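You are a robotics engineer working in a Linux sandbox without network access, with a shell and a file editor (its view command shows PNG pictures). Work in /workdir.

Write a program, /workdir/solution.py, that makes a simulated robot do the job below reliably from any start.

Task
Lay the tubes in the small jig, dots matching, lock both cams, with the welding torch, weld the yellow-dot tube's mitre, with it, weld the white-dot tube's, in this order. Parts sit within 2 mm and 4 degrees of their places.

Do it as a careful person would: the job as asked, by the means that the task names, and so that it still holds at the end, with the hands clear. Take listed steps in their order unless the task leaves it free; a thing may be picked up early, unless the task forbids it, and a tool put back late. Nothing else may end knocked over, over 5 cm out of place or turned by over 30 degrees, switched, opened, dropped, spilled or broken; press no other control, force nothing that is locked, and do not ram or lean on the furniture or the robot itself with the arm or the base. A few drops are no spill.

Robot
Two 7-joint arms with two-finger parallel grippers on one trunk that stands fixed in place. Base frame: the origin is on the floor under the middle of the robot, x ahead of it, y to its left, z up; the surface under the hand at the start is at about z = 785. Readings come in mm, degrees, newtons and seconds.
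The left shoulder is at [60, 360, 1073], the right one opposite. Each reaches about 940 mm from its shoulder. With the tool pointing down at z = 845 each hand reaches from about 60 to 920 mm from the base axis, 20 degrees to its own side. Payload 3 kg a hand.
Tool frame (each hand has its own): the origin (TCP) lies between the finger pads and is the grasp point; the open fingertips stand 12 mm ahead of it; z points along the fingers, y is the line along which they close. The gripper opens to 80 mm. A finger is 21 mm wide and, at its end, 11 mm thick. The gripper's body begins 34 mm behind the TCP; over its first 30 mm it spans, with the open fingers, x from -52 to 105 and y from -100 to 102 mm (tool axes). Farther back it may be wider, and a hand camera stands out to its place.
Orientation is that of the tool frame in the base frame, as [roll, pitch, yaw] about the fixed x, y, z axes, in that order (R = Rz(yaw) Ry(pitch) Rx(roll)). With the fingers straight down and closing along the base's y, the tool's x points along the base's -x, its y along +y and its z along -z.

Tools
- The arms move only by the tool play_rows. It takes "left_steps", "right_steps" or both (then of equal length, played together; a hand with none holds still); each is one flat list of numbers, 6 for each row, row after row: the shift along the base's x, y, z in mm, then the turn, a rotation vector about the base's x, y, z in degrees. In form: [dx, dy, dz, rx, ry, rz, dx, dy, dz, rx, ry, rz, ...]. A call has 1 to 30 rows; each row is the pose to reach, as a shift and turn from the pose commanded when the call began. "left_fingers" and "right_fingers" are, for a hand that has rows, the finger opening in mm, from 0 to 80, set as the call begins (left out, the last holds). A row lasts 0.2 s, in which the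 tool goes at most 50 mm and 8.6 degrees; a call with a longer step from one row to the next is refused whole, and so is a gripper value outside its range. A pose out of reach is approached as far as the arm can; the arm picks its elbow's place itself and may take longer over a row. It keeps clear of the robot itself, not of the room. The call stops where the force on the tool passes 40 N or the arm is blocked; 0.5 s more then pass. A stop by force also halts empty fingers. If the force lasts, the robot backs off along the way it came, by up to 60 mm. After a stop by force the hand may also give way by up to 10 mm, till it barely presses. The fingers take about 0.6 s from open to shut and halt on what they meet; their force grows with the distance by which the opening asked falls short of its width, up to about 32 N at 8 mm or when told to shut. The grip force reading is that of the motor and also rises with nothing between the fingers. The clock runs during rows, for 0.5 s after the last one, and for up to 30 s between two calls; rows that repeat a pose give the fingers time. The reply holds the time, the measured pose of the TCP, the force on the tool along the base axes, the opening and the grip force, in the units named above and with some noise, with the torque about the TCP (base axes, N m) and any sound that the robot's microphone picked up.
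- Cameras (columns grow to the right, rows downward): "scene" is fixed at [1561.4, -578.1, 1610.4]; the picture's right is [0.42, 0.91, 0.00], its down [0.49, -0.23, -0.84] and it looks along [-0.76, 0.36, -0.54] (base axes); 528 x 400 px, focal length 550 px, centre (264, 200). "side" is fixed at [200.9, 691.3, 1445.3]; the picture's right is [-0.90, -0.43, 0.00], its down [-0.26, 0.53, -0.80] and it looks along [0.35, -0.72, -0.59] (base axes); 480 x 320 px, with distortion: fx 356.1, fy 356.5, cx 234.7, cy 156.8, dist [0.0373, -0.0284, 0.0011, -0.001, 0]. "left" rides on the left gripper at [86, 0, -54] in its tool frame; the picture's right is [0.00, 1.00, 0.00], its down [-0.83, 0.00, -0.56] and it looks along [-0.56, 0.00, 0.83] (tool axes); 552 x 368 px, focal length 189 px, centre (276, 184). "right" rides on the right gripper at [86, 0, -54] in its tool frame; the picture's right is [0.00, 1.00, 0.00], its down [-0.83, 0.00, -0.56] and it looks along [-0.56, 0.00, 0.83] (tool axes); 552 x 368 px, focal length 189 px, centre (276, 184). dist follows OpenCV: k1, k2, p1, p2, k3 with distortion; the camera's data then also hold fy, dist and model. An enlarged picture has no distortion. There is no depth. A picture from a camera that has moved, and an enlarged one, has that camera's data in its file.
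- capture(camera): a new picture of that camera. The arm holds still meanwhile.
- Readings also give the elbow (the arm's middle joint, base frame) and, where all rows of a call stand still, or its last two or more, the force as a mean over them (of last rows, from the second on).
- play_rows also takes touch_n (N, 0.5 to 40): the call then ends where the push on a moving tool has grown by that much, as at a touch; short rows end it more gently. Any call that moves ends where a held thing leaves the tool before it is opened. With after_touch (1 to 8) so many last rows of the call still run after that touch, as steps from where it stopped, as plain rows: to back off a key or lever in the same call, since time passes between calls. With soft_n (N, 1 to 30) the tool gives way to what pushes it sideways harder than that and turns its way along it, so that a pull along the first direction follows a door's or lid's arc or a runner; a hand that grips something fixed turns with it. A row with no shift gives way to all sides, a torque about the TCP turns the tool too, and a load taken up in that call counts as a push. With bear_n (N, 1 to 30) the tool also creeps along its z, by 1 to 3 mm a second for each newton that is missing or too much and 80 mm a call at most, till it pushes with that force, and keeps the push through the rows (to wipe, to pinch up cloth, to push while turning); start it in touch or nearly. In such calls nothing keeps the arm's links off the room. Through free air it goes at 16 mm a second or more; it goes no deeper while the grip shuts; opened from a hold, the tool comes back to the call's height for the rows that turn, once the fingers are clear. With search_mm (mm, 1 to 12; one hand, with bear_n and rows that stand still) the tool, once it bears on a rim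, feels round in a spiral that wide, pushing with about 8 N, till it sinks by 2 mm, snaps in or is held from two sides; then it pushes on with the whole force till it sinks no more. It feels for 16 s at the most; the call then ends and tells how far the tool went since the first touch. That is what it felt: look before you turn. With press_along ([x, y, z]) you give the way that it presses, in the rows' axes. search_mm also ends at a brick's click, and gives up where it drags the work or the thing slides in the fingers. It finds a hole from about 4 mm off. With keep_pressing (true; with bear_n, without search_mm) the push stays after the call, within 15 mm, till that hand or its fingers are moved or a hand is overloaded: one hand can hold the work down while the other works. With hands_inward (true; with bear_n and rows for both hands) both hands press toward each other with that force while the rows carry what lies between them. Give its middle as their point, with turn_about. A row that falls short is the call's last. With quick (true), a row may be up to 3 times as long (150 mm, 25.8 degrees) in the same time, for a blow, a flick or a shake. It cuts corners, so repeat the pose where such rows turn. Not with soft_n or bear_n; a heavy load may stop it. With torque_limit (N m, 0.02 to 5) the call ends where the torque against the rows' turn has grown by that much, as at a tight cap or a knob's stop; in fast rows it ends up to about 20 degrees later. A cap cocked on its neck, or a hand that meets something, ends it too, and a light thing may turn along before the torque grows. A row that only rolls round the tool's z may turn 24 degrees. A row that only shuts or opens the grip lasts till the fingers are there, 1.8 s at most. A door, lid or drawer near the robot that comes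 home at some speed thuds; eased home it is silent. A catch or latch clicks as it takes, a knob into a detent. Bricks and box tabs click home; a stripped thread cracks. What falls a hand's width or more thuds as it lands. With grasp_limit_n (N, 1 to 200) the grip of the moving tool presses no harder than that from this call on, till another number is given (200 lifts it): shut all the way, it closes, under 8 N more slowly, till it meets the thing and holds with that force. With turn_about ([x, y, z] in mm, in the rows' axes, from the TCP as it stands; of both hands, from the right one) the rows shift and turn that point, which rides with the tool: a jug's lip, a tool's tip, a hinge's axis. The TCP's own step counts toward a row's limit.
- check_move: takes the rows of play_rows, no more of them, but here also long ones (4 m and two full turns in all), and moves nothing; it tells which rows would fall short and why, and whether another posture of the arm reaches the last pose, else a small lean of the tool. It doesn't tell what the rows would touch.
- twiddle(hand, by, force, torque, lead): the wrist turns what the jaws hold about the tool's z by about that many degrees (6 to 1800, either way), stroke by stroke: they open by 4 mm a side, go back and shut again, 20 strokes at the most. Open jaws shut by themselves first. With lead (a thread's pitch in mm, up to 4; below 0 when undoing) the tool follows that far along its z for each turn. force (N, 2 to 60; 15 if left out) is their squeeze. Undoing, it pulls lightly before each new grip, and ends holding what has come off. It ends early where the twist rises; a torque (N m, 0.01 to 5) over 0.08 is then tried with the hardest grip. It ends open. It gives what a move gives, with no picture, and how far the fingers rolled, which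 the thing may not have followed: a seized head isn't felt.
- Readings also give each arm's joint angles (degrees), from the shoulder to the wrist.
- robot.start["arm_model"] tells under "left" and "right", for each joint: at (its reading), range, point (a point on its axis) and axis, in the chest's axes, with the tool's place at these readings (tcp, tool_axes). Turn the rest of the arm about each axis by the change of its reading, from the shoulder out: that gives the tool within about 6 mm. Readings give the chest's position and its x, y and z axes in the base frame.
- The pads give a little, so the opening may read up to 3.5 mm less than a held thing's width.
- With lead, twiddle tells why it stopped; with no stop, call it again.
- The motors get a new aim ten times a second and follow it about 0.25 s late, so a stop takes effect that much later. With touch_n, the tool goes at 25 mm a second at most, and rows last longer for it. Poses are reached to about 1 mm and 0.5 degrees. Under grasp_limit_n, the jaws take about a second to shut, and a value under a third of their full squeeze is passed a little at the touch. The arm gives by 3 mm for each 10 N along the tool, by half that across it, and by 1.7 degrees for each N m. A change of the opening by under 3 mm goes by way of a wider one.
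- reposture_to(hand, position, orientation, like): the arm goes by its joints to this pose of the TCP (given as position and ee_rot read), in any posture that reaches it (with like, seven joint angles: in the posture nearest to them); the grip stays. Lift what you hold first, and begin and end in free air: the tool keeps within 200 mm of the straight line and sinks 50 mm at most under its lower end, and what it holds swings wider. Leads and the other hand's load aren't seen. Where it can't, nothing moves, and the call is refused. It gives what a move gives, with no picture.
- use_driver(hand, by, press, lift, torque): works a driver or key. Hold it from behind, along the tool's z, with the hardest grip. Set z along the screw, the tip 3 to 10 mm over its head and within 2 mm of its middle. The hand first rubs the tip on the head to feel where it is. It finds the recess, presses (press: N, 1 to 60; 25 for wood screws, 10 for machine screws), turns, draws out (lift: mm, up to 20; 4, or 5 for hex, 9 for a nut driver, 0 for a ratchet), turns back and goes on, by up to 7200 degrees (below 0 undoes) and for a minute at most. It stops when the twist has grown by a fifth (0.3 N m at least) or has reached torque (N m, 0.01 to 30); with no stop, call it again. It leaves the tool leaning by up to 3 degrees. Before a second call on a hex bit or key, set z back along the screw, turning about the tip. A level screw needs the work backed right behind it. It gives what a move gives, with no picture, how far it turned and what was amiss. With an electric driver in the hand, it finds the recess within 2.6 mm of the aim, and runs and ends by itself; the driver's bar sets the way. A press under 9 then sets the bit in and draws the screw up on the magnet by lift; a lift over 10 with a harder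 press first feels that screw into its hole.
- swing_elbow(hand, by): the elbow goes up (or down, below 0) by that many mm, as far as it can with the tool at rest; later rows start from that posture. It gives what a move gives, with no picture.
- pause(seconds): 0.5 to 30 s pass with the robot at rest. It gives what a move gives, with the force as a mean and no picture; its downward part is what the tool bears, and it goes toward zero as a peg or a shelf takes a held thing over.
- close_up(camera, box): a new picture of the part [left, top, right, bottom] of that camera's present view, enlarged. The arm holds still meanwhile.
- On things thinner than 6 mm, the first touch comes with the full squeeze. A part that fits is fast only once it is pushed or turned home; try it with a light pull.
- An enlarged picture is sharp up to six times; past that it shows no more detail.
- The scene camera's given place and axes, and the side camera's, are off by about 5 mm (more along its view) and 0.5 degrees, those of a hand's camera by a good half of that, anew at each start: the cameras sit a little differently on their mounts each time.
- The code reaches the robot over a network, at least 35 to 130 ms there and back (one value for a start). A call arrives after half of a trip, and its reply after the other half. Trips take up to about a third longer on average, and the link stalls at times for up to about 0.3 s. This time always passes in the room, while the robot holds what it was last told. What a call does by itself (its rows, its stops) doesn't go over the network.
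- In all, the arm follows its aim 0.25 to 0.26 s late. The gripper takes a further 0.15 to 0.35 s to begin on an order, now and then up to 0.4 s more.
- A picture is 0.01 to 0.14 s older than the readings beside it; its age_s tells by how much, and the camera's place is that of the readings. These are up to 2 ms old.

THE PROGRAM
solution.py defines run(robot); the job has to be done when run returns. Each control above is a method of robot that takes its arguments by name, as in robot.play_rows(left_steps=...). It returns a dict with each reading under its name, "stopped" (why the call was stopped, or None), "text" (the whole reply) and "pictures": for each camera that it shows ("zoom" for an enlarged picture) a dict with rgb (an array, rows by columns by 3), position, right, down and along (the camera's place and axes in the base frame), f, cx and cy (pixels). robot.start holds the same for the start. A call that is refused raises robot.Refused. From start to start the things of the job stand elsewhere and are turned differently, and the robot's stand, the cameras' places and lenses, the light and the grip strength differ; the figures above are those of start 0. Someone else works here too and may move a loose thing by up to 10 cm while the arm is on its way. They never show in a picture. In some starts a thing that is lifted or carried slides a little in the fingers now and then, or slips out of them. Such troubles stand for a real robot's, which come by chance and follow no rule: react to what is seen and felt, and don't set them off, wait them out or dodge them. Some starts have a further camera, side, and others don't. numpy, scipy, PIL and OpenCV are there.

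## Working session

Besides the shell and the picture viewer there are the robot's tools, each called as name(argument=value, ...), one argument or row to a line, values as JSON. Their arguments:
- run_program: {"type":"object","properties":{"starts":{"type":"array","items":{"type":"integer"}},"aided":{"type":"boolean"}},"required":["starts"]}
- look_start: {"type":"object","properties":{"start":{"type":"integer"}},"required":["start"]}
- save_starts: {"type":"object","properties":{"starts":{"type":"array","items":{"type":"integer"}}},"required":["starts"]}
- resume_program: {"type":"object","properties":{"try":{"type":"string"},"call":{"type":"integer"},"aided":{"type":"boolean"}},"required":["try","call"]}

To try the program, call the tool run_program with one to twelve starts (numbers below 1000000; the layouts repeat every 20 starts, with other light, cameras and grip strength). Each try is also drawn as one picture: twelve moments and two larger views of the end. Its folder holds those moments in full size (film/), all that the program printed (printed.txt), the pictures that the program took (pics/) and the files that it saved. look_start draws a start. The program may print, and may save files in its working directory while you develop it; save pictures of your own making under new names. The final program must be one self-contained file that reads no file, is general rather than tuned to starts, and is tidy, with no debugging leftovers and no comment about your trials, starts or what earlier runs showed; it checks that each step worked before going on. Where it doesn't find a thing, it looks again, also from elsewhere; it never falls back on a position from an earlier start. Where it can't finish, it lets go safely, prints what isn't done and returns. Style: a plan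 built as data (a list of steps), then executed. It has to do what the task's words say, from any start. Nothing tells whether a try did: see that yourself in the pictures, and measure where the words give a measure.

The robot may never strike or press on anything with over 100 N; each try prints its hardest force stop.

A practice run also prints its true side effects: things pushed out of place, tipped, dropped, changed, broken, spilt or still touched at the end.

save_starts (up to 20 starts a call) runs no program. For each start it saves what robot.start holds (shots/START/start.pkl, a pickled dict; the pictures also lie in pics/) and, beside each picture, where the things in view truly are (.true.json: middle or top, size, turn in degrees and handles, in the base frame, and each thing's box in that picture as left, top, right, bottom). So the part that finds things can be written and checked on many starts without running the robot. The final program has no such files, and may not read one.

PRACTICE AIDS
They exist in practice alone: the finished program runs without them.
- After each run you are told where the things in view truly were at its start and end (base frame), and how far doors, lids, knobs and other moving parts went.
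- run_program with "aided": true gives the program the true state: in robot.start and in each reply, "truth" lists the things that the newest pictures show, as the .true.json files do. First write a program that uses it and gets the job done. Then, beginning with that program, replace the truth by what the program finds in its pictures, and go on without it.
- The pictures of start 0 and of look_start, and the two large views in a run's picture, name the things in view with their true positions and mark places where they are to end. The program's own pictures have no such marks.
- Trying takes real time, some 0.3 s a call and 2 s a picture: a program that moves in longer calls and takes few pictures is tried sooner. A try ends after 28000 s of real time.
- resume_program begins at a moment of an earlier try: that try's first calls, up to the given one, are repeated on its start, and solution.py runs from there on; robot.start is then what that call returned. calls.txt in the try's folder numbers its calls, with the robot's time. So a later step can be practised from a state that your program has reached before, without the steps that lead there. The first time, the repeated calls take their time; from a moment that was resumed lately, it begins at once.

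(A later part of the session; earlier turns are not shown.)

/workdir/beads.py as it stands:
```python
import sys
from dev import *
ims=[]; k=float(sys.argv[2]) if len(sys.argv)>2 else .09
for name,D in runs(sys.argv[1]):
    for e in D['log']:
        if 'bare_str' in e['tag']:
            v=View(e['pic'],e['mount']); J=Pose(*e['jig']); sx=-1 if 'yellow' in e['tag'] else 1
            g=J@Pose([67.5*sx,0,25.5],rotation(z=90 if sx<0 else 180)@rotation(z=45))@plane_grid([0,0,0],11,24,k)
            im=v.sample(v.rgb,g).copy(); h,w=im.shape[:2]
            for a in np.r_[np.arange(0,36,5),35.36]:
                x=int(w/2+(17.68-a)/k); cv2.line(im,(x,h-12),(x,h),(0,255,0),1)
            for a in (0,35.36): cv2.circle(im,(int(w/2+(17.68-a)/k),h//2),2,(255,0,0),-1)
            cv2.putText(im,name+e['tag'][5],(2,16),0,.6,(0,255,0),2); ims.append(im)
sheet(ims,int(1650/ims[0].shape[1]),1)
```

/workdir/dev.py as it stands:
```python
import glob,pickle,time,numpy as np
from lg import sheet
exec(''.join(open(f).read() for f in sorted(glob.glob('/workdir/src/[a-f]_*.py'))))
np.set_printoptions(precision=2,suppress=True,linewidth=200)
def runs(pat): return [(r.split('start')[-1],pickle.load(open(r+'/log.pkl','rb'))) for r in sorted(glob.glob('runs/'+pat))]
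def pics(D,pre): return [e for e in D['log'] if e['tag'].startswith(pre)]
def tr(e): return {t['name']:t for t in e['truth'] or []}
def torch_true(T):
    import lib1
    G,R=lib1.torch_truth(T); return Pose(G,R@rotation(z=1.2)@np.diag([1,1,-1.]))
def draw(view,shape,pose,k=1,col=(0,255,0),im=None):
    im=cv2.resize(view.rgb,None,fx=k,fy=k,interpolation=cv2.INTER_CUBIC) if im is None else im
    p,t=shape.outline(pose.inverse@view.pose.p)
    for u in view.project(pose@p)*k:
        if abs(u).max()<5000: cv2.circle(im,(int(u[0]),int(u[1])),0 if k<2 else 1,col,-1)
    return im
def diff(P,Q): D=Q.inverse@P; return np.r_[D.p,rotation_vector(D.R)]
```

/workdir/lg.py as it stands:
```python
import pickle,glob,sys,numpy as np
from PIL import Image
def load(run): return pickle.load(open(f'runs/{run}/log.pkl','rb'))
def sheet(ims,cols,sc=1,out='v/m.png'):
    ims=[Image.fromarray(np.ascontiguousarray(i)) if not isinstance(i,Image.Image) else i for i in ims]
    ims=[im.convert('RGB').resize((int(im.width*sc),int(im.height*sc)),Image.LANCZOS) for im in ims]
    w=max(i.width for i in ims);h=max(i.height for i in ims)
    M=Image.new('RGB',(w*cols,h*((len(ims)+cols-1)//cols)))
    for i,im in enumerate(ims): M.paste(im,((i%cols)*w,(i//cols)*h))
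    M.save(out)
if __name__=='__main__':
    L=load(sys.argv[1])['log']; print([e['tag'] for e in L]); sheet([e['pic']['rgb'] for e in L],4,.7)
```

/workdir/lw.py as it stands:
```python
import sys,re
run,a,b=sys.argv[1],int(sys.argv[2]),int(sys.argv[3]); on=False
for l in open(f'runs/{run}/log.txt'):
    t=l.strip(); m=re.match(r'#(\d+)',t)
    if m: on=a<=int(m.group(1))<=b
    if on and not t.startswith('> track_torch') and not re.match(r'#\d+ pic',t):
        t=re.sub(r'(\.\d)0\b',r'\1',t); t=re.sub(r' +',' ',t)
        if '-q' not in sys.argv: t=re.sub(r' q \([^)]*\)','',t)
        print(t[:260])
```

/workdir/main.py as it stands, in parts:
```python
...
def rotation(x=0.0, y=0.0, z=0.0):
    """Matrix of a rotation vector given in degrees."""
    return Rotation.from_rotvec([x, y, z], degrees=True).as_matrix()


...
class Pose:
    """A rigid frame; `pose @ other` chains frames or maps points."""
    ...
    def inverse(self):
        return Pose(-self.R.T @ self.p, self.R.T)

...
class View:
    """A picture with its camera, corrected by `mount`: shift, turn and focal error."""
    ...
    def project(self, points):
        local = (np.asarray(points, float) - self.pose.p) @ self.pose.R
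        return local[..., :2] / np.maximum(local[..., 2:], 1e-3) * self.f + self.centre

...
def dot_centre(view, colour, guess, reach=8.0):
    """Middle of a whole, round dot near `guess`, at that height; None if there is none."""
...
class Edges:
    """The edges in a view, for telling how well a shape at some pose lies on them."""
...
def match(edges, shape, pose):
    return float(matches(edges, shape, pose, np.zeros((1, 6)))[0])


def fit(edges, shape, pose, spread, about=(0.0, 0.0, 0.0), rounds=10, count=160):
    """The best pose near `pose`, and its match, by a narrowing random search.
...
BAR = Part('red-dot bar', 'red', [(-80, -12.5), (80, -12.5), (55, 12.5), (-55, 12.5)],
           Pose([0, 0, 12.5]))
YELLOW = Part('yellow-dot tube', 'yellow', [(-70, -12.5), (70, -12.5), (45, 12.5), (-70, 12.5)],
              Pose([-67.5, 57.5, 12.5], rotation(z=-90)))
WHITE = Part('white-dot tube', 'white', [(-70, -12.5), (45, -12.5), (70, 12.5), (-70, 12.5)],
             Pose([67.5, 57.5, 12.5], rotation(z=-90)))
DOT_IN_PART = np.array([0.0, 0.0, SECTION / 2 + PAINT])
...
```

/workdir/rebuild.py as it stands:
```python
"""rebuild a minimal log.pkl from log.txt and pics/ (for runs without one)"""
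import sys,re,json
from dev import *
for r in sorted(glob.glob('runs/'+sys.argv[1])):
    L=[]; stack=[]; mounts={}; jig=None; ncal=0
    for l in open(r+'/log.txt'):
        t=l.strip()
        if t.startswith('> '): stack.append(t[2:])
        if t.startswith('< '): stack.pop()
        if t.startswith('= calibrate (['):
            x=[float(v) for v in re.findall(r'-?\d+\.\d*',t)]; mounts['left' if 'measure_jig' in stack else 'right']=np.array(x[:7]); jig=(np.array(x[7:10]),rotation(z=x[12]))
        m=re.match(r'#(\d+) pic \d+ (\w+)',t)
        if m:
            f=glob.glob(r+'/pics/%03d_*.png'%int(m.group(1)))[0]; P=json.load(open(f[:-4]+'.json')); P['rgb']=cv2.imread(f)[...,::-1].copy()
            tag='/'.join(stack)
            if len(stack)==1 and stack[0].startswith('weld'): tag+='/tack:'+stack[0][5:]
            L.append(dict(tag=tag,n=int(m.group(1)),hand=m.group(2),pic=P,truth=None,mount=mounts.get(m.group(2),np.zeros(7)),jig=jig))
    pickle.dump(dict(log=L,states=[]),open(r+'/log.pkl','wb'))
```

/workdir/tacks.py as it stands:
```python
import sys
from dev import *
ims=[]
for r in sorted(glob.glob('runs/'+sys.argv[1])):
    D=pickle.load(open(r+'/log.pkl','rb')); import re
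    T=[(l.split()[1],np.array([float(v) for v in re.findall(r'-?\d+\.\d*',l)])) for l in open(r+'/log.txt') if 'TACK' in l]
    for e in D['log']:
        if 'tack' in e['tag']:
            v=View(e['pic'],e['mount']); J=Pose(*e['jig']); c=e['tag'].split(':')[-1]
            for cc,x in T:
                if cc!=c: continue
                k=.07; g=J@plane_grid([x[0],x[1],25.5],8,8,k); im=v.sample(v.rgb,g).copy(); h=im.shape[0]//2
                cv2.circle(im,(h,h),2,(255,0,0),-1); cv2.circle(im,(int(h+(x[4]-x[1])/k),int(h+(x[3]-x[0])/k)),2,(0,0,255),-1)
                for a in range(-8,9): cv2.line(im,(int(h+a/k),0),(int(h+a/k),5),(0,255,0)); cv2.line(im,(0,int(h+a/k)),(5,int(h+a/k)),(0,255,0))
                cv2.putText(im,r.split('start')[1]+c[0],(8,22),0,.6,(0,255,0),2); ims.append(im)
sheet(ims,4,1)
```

View /workdir/v/a.png

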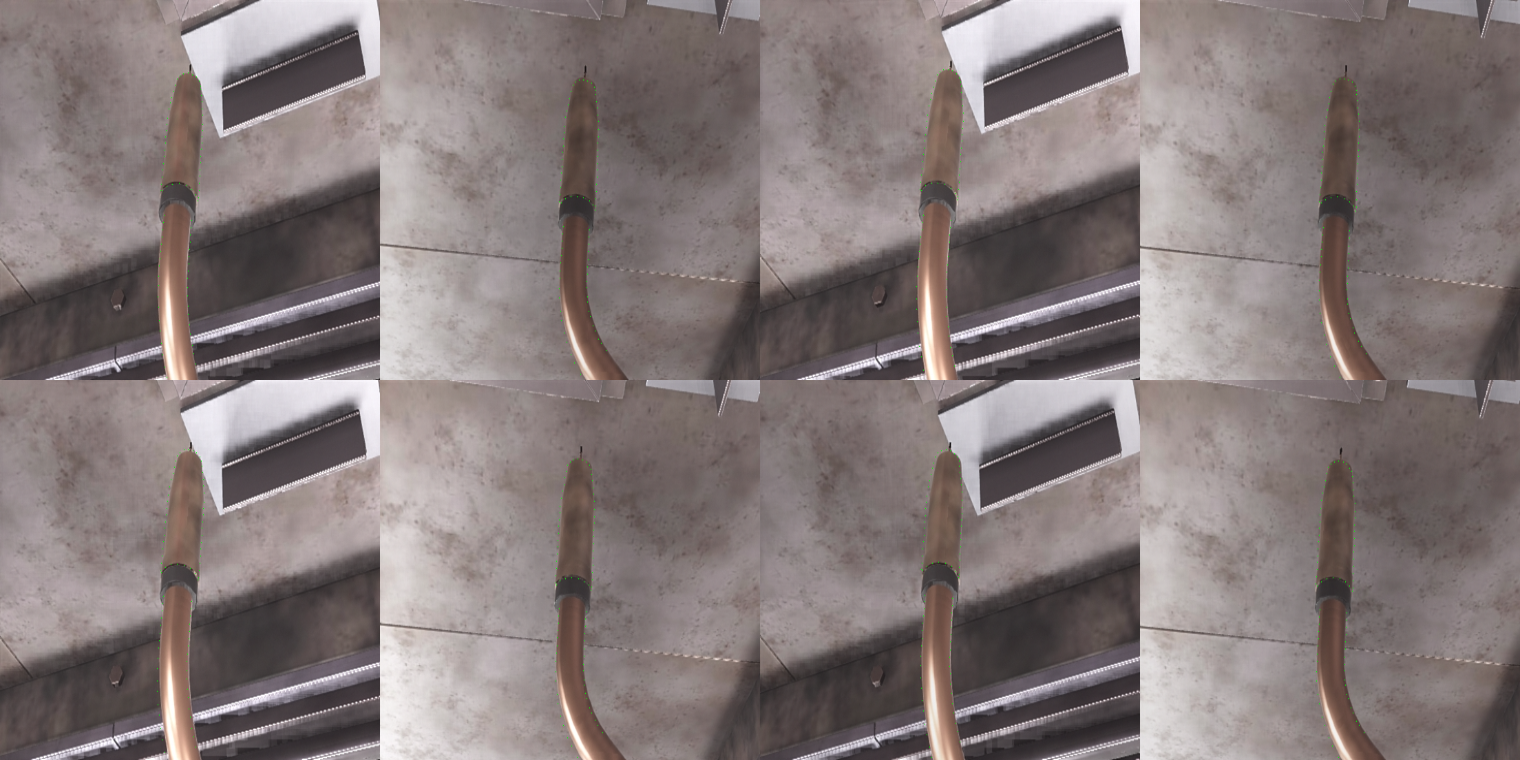

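View /workdir/v/m.png

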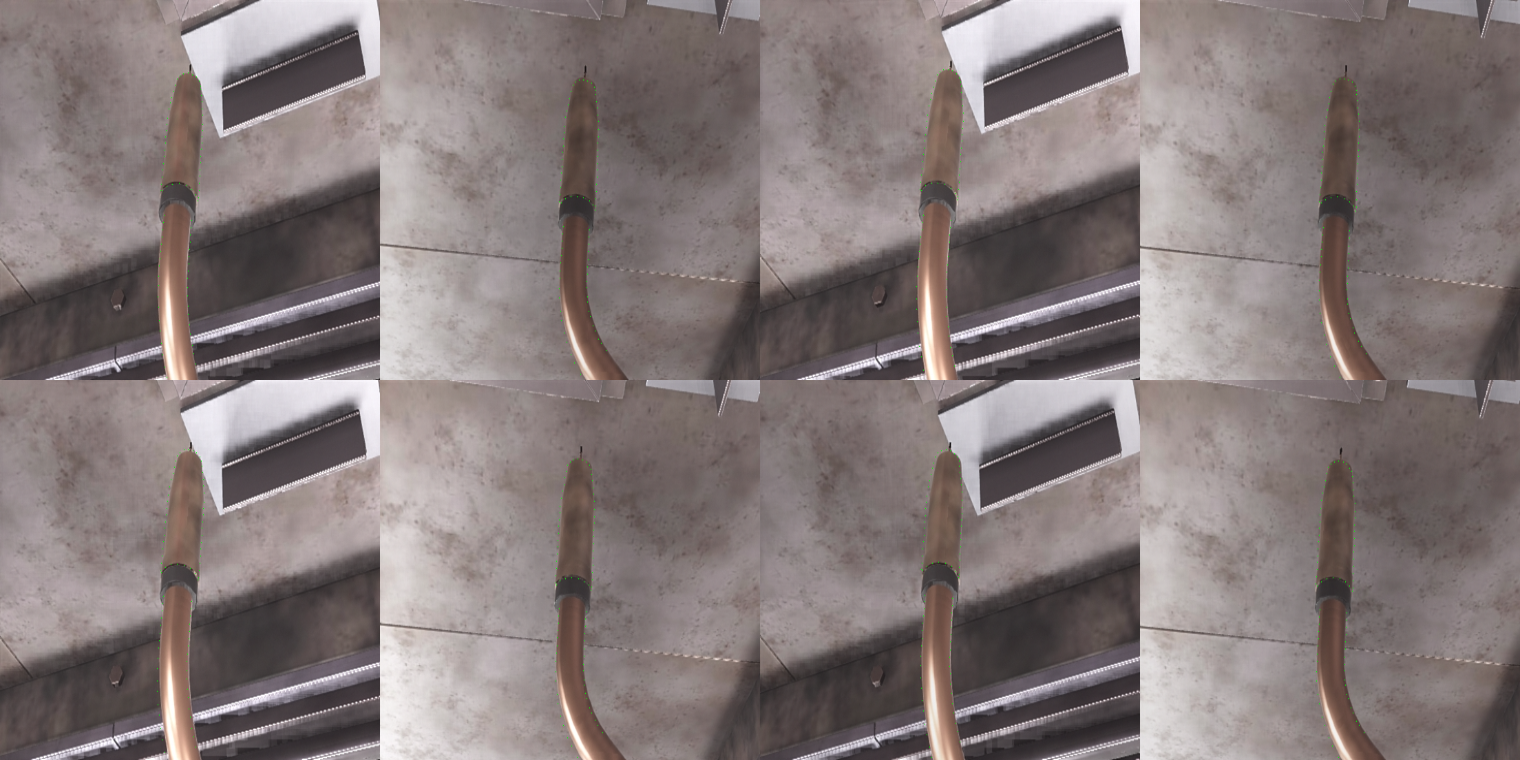

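```bash
cd /workdir && ls runs/027_start41/pics | grep png | tr '\n' ' ' | cut -c1-900; echo; grep -c " pic " runs/027_start41/log.txt; ls runs/027_start41/pics | grep -c png;  grep " pic " runs/027_start41/log.txt | head -20 | tr -s ' ' | tr '\n' ' '
```

```text
000_left.png 000_right.png 000_scene.png 000_side.png 005_zoom.png 008_right.png 012_right.png 017_right.png 022_zoom.png 026_right.png 038_left.png 042_left.png 045_left.png 049_left.png 053_zoom.png 057_zoom.png 061_zoom.png 068_left.png 078_left.png 088_left.png 092_left.png 101_left.png 111_left.png 116_left.png 126_left.png 135_left.png 139_left.png 150_left.png 156_left.png 167_left.png 170_left.png 172_right.png 176_right.png 179_zoom.png 182_zoom.png 184_right.png 192_right.png 195_right.png 200_right.png 203_right.png 206_right.png 209_right.png 214_right.png 217_right.png 220_right.png 223_right.png 233_zoom.png 237_zoom.png 241_right.png 244_right.png 247_zoom.png 250_zoom.png 252_right.png 260_right.png 263_right.png 266_right.png 271_right.png 274_right.png 277_right.png 281_right.png 284_right.png 288_right.png 291_right.png 294_right.png 304_zoom.png 308_zoom.png 

62
66
 #4 pic 0 right  #7 pic 1 right  #10 pic 2 right  #14 pic 3 right  #18 pic 4 right  #21 pic 5 right  #29 pic 6 left  #32 pic 7 left  #35 pic 8 left  #38 pic 9 left  #41 pic 10 left  #44 pic 11 left  #47 pic 12 left  #52 pic 13 left  #60 pic 14 left  #69 pic 15 left  #72 pic 16 left  #80 pic 17 left  #88 pic 18 left  #92 pic 19 left 
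```

```bash
cd /workdir && sed -i "s|f=glob.glob(r+'/pics/%03d_\*.png'%int(m.group(1)))\[0\]|f=sorted(glob.glob(r+'/pics/*.png'))[len(glob.glob(r+'/pics/000*.png'))+len(L)]|" rebuild.py; python3 rebuild.py '027_start4[19]'; python3 rebuild.py 027_start50; python3 rep.py '027*'; python3 beads.py '027*'; cp v/m.png v/a.png; python3 tacks.py '027*'
```

```text
== runs/027_start41
== runs/027_start46
   #78 < pick_part:white None
   #92 < pick_part:white None
   #104 < pick_part:white None
   #116 < pick_part:white None
   #130 < pick_part:white None
   real s 334.90
== runs/027_start49
== runs/027_start50
```

View /workdir/v/a.png

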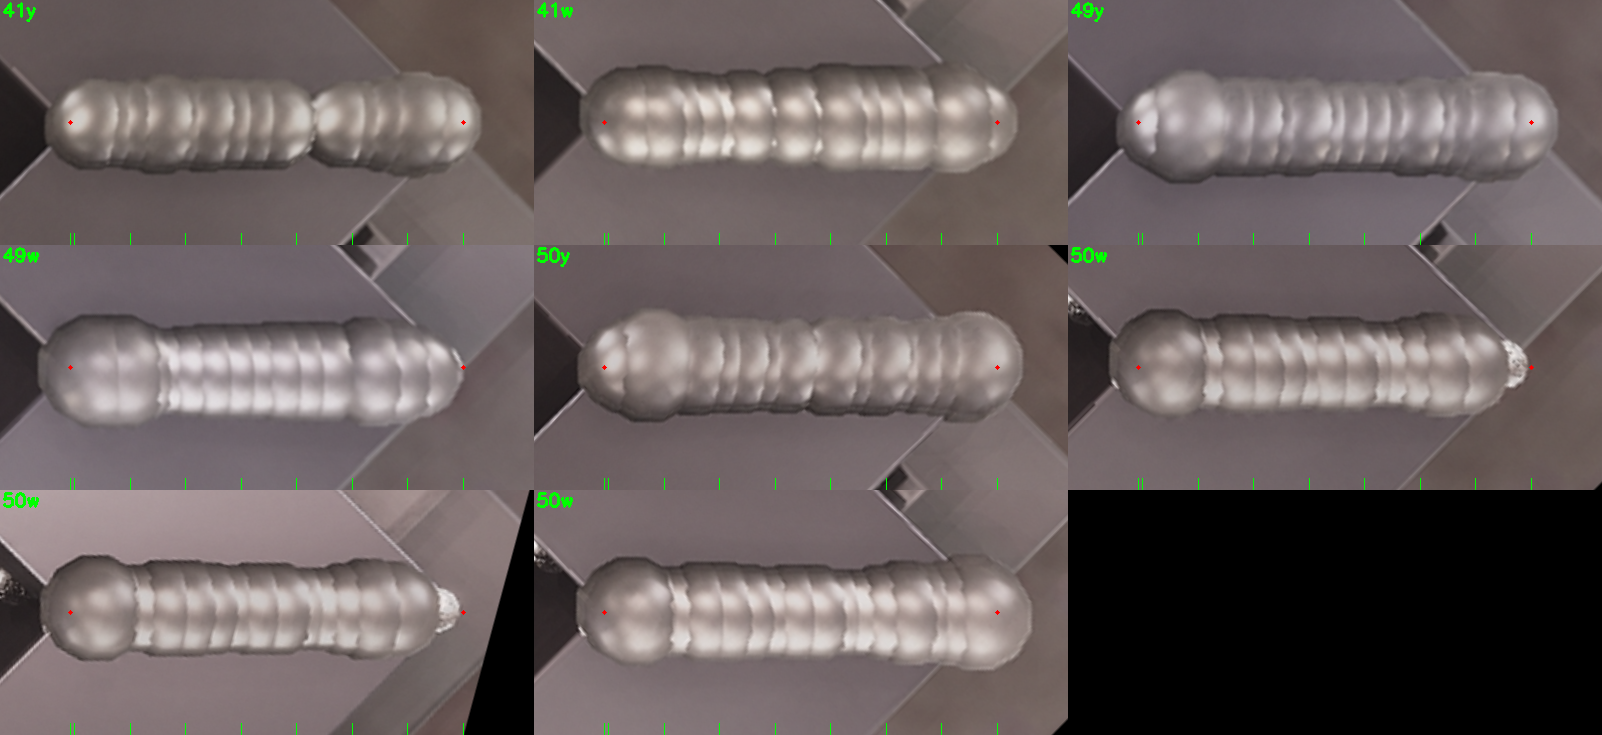

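View /workdir/v/m.png

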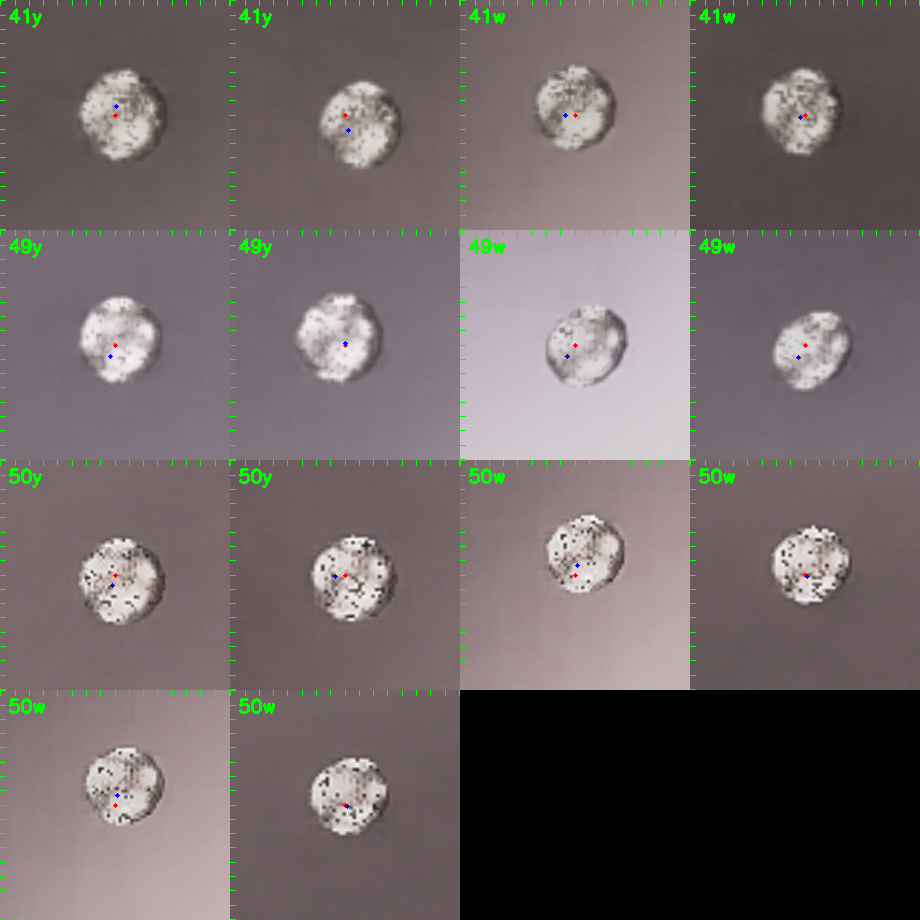

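```bash
cd /workdir && cat > t22.py <<'E'
from dev import *
D=runs('027_start50')[0][1]; ims=[]
for e in D['log']:
    if 'tack:white' in e['tag']:
        v=View(e['pic'],e['mount']); J=Pose(*e['jig']); im=v.rgb.copy()
        for z in (0,25): u=v.project(J@[55,12.5,z]); cv2.circle(im,(int(u[0]),int(u[1])),2,(255,0,0),-1)
        ims.append(im); print(v.f/200)
D=runs('027_start46')[0][1]
for e in pics(D,'lay:white/pick')[:4]:
    v=View(e['pic'],e['mount']); t=tr(e)['white-dot tube']; P=Pose([631.3,293.2,797.5],rotation(z=-43.1))
    print(dot_centre(v,'white',P@DOT_IN_PART,6.0), fit([Edges(v,1.2)],WHITE.shape,P,(0.3,0.3,0,0,0,1.5))[1]); ims.append(v.rgb)
sheet(ims,3,1)
E
python3 t22.py; python3 lw.py 027_start50 0 400 | grep -B8 -A3 "> weld_run:white" | cut -c1-260 | head -50
```

```text
4.7724313
4.70791195
None 0.5237204954012115
None 0.5213336024333134
None 0.5203751535020263
None 0.50966238966391
#231 397.3 play (l 10 (795.5 -1.1 1069.5) F (0.0 -0.1 0.1) T [-0.01 0.01 -0.01] gap 70.3)
< face_torch True
#232 400.1 play (l 11 (801.5 -51.2 1066.4) F (-0.1 0.0 -0.1) T [-0.01 0.03 -0.02] gap 70.3)
> line_up:white
< track_torch True tip in hand [266.44 -76.99 -35.75] <[11.6 0.8 -4.2] [ 0.2 -7.2 -178.4]>
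#235 404.1 play (l 11 (796.5 -51.4 1058.4) F (0.7 0.4 -1.0) T [-0.02 -0.02 -0. ] gap 70.8) (r 11 (821.6 -49.0 1090.3) F (-0.8 0.0 -6.8) T [0.07 0.03 0.31] gap 34.9)
< track_torch True tip in hand [266.45 -76.96 -35.76] <[11.6 0.8 -4.2] [ 0.2 -7.2 -178.4]>
< line_up:white True
> weld_run:white
#238 412.0 play (l 30 (772.5 -27.9 1059.2) F (1.2 0.2 -0.5) T [ 0.04 -0.01 -0.04] gap 70.9) (r 30 (798.0 -25.6 1090.6) F (-0.9 0.3 -6.5) T [ 0.06 -0.03 0.34] gap 34.9) !! heard: click
< weld_run:white None
#239 413.0 play (l 2 (773.1 -28.1 1063.8) F (0.3 1.3 0.2) T [-0.09 0.01 -0.03] gap 70.5) (r 2 (798.4 -25.3 1095.4) F (-0.6 -1.7 -6.8) T [ 0.11 -0.01 0.41] gap 34.9)
--
#286 483.9 play (l 10 (801.8 -51.5 1067.2) F (-0.1 0.1 -0.4) T [ 0.05 -0.01 -0.03] gap 70.3)
> line_up:white
< track_torch True tip in hand [267. -75.67 -35.27] <[11.7 0.9 -4.1] [ -0.5 -6.9 -178.2]>
#289 488.0 play (l 11 (799.4 -52.6 1058.6) F (1.8 0.5 0.6) T [ 0.01 -0.02 -0.06] gap 71.0) (r 11 (824.4 -50.0 1089.8) F (-1.4 -0.7 -5.8) T [0.06 0.05 0.35] gap 34.9)
< track_torch True tip in hand [267.01 -75.62 -35.32] <[11.7 0.9 -4.1] [ -0.5 -6.9 -178.1]>
#292 491.5 play (l 8 (798.0 -51.0 1059.2) F (2.5 0.3 0.4) T [-0.03 0.02 0.02] gap 71.2) (r 8 (824.1 -49.9 1089.7) F (-1.8 -0.2 -5.7) T [0.09 0.01 0.39] gap 34.9)
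< track_torch True tip in hand [267.01 -75.6 -35.36] <[11.7 0.9 -4.1] [ -0.5 -6.9 -178.1]>
< line_up:white True
> weld_run:white
#295 494.1 play (l 4 (796.6 -50.9 1057.7) F (1.7 -0.2 -1.4) T [-0.06 -0. -0.06] gap 71.1) (r 4 (823.2 -49.5 1090.0) F (-0.6 -0.4 -6.5) T [0.09 0.02 0.31] gap 34.9) !! heard: click
< weld_run:white None
#296 495.1 play (l 2 (800.4 -50.8 1056.8) F (0.4 0.2 -0.7) T [0.01 0.01 0.05] gap 70.5)
```

View /workdir/v/m.png

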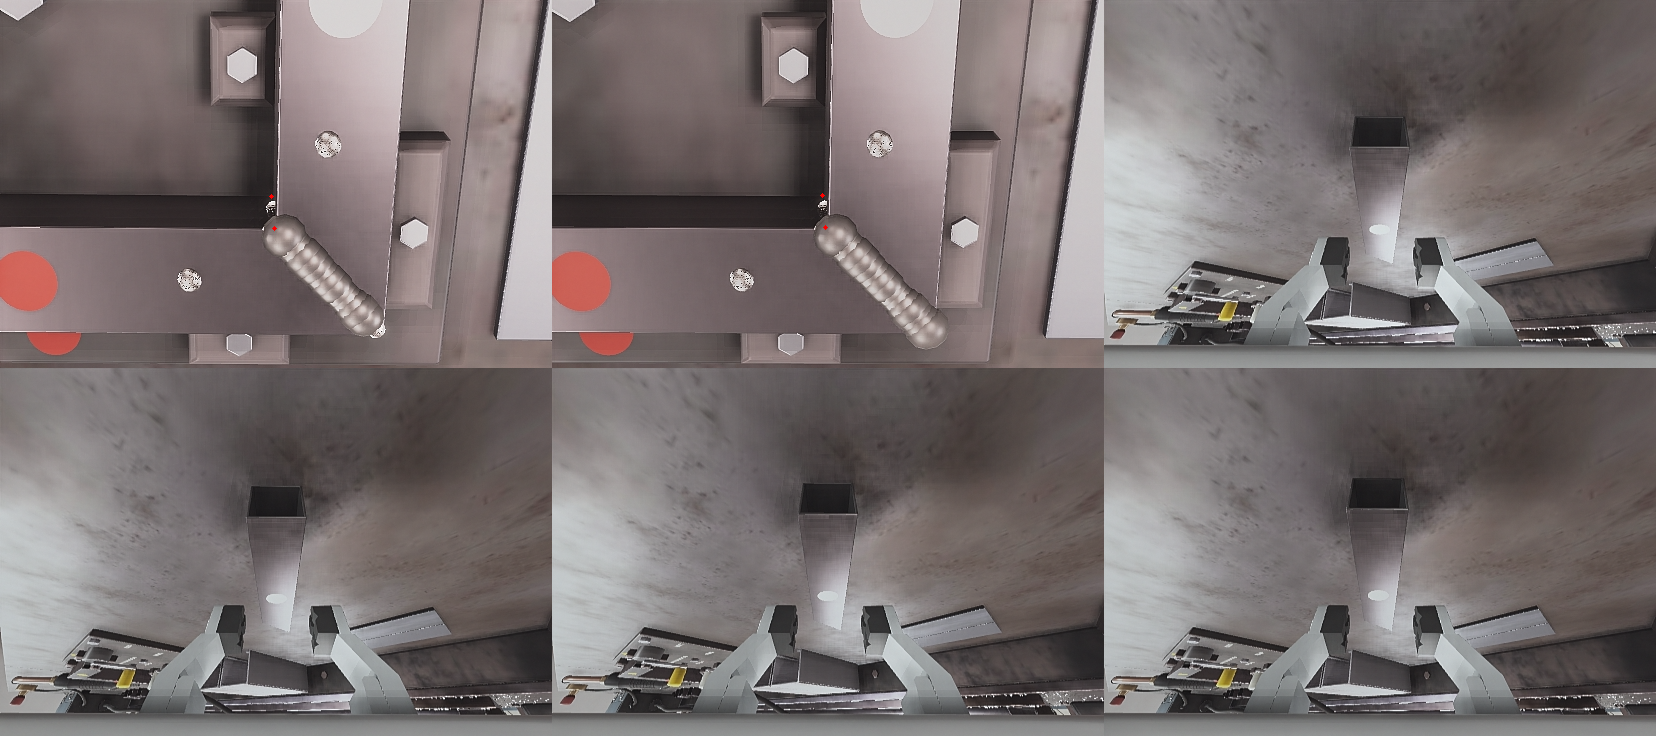

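```bash
cd /workdir && grep -l "left the tool" runs/*/log.txt runs/*/printed.txt runs/*/calls.txt 2>/dev/null; for f in $(grep -l "left the tool" runs/*/log.txt); do echo "== $f"; grep -B3 -A8 "left the tool" $f | grep -v "pic\|^ *>" | sed 's/ q ([^)]*)//; s/ T \[[^]]*\]//' | tr -s ' ' | cut -c1-260 | head -12; done; head -5 runs/027_start46/calls.txt | cut -c1-200
```

```text
runs/022_start5/log.txt
runs/009_start0/printed.txt
runs/010_start0/printed.txt
runs/011_start2/printed.txt
== runs/022_start5/log.txt
 #67 127.90 play (l 4 (646.50 374.50 809.00) F (1.40 0.20 0.80) gap 25.00) 
 #68 132.60 play (l 28 (572.80 87.00 872.70) F (0.30 -0.70 0.20) gap 0.00) !! stopped in row 21 (left hand): the held thing left the tool; the commanded pose is now the measured one
 < seat_part:yellow False
 #69 134.40 play (l 4 (573.50 89.30 872.50) F (0.00 0.50 -0.50) gap 35.10) 
 #70 136.00 play (l 5 (573.20 89.60 907.40) F (-0.10 0.20 -0.40) gap 35.10) 
 < is_seated:yellow False
 #73 142.20 play (l 22 (656.40 324.30 1100.90) F (-0.70 0.60 -0.40) gap 35.10) 
1 2.0 s play_rows
2 4.0 s play_rows
3 5.2 s pause
4 5.3 s close_up
5 8.1 s play_rows
```

```bash
cd /workdir && cat > t23.py <<'E'
from dev import *
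import sys
PARTS={'red':(BAR,'mitred bar'),'yellow':(YELLOW,'yellow-dot tube'),'white':(WHITE,'white-dot tube')}
rng=np.random.default_rng(1); out={}
def outline(v,part,guess):
    pose,_=fit([Edges(v,3.0)],part.shape,guess,(2,1.5,0,0,0,1),rounds=6)
    return fit([Edges(v,1.2)],part.shape,pose,(0.7,0.5,0,0,0,0.5),rounds=6)
for r in sorted(glob.glob('runs/02[2-7]*')):
  if not glob.glob(r+'/log.pkl'): continue
  D=pickle.load(open(r+'/log.pkl','rb'))
  for i,e in enumerate(D['log']):
    last=e['tag'].split('/')[-1]
    if not (last.startswith(('pick_part','lay:')) or last=='check_parts') or not e['truth']: continue
    for c in ([last.split(':')[1]] if ':' in last else PARTS):
      part,nm=PARTS[c]; t=tr(e).get(nm)
      if not t or t['tilt']>0: continue
      v=View(e['pic'],e['mount']); P=Pose(np.array(t['centre'])+[0,0,.5],rotation(z=t['yaw']))
      if c=='red': P=max([P@Pose(R=rotation(z=a)) for a in (0,90,180,270)],key=lambda p:match([Edges(v,2)],part.shape,p))
      dot=dot_centre(v,c,P@DOT_IN_PART)
      if np.any(np.abs(v.project(P.p)-[276,184])>[250,150]): continue
      pose,q=outline(v,part,P@Pose([rng.normal()*1.5,rng.normal()*1.5,0]))
      bad=[outline(v,part,P@Pose(d))[1] for d in ([25,0,0],[-25,0,0],[0,25,0],[10,12,0])]
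      if dot is None: print('nodot',r,i,last,c,round(q,2),diff(pose,P)[:2]); continue
      out.setdefault((last.split(':')[0],c),[]).append(np.r_[(pose.inverse@dot)[:2],q,max(bad)])
for k in sorted(out): a=np.array(out[k]); print(k,len(a),'mean',a.mean(0),'sd',a.std(0),'min',a.min(0),'max',a.max(0))
E
python3 t23.py
```

```text
nodot runs/026_start3 17 pick_part:white white 0.4 [1.52 2.16]
nodot runs/027_start46 17 pick_part:white white 0.52 [-0.32  0.11]
nodot runs/027_start46 21 pick_part:white white 0.52 [-0.29  0.16]
nodot runs/027_start46 25 pick_part:white white 0.52 [ 0.07 -0.18]
nodot runs/027_start46 29 pick_part:white white 0.51 [-0.25  0.1 ]
nodot runs/027_start46 33 pick_part:white white 0.53 [-0.39  0.25]
('check_parts', 'red') 8 mean [-0.06 -0.31  0.39  0.35] sd [0.32 0.11 0.03 0.01] min [-0.62 -0.47  0.34  0.32] max [ 0.34 -0.18  0.42  0.37]
('check_parts', 'white') 8 mean [ 0.13 -0.31  0.34  0.26] sd [0.44 0.14 0.01 0.03] min [-0.66 -0.57  0.33  0.23] max [ 0.73 -0.16  0.35  0.33]
('check_parts', 'yellow') 8 mean [-0.68  0.13  0.33  0.26] sd [0.5  0.12 0.01 0.02] min [-1.23 -0.06  0.31  0.23] max [0.4  0.29 0.36 0.3 ]
('lay', 'red') 9 mean [ 0.06 -0.32  0.53  0.32] sd [0.79 0.17 0.05 0.12] min [-1.35 -0.58  0.47  0.22] max [ 0.78 -0.06  0.64  0.59]
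('lay', 'white') 10 mean [0.84 0.24 0.63 0.37] sd [0.39 0.14 0.06 0.09] min [0.18 0.04 0.55 0.22] max [1.51 0.53 0.72 0.59]
('lay', 'yellow') 10 mean [ 0.73 -0.06  0.68  0.42] sd [0.48 0.2  0.04 0.11] min [-0.55 -0.31  0.6   0.33] max [1.25 0.41 0.73 0.65]
('pick_part', 'red') 10 mean [ 0.49 -0.16  0.59  0.42] sd [0.71 0.23 0.05 0.15] min [-0.84 -0.5   0.48  0.21] max [1.27 0.3  0.68 0.68]
('pick_part', 'white') 10 mean [0.86 0.16 0.59 0.33] sd [0.35 0.26 0.03 0.15] min [ 0.24 -0.4   0.56  0.21] max [1.39 0.51 0.66 0.66]
('pick_part', 'yellow') 13 mean [ 0.69 -0.27  0.63  0.35] sd [0.47 0.21 0.05 0.15] min [-0.31 -0.66  0.53  0.19] max [1.42 0.05 0.69 0.67]
```

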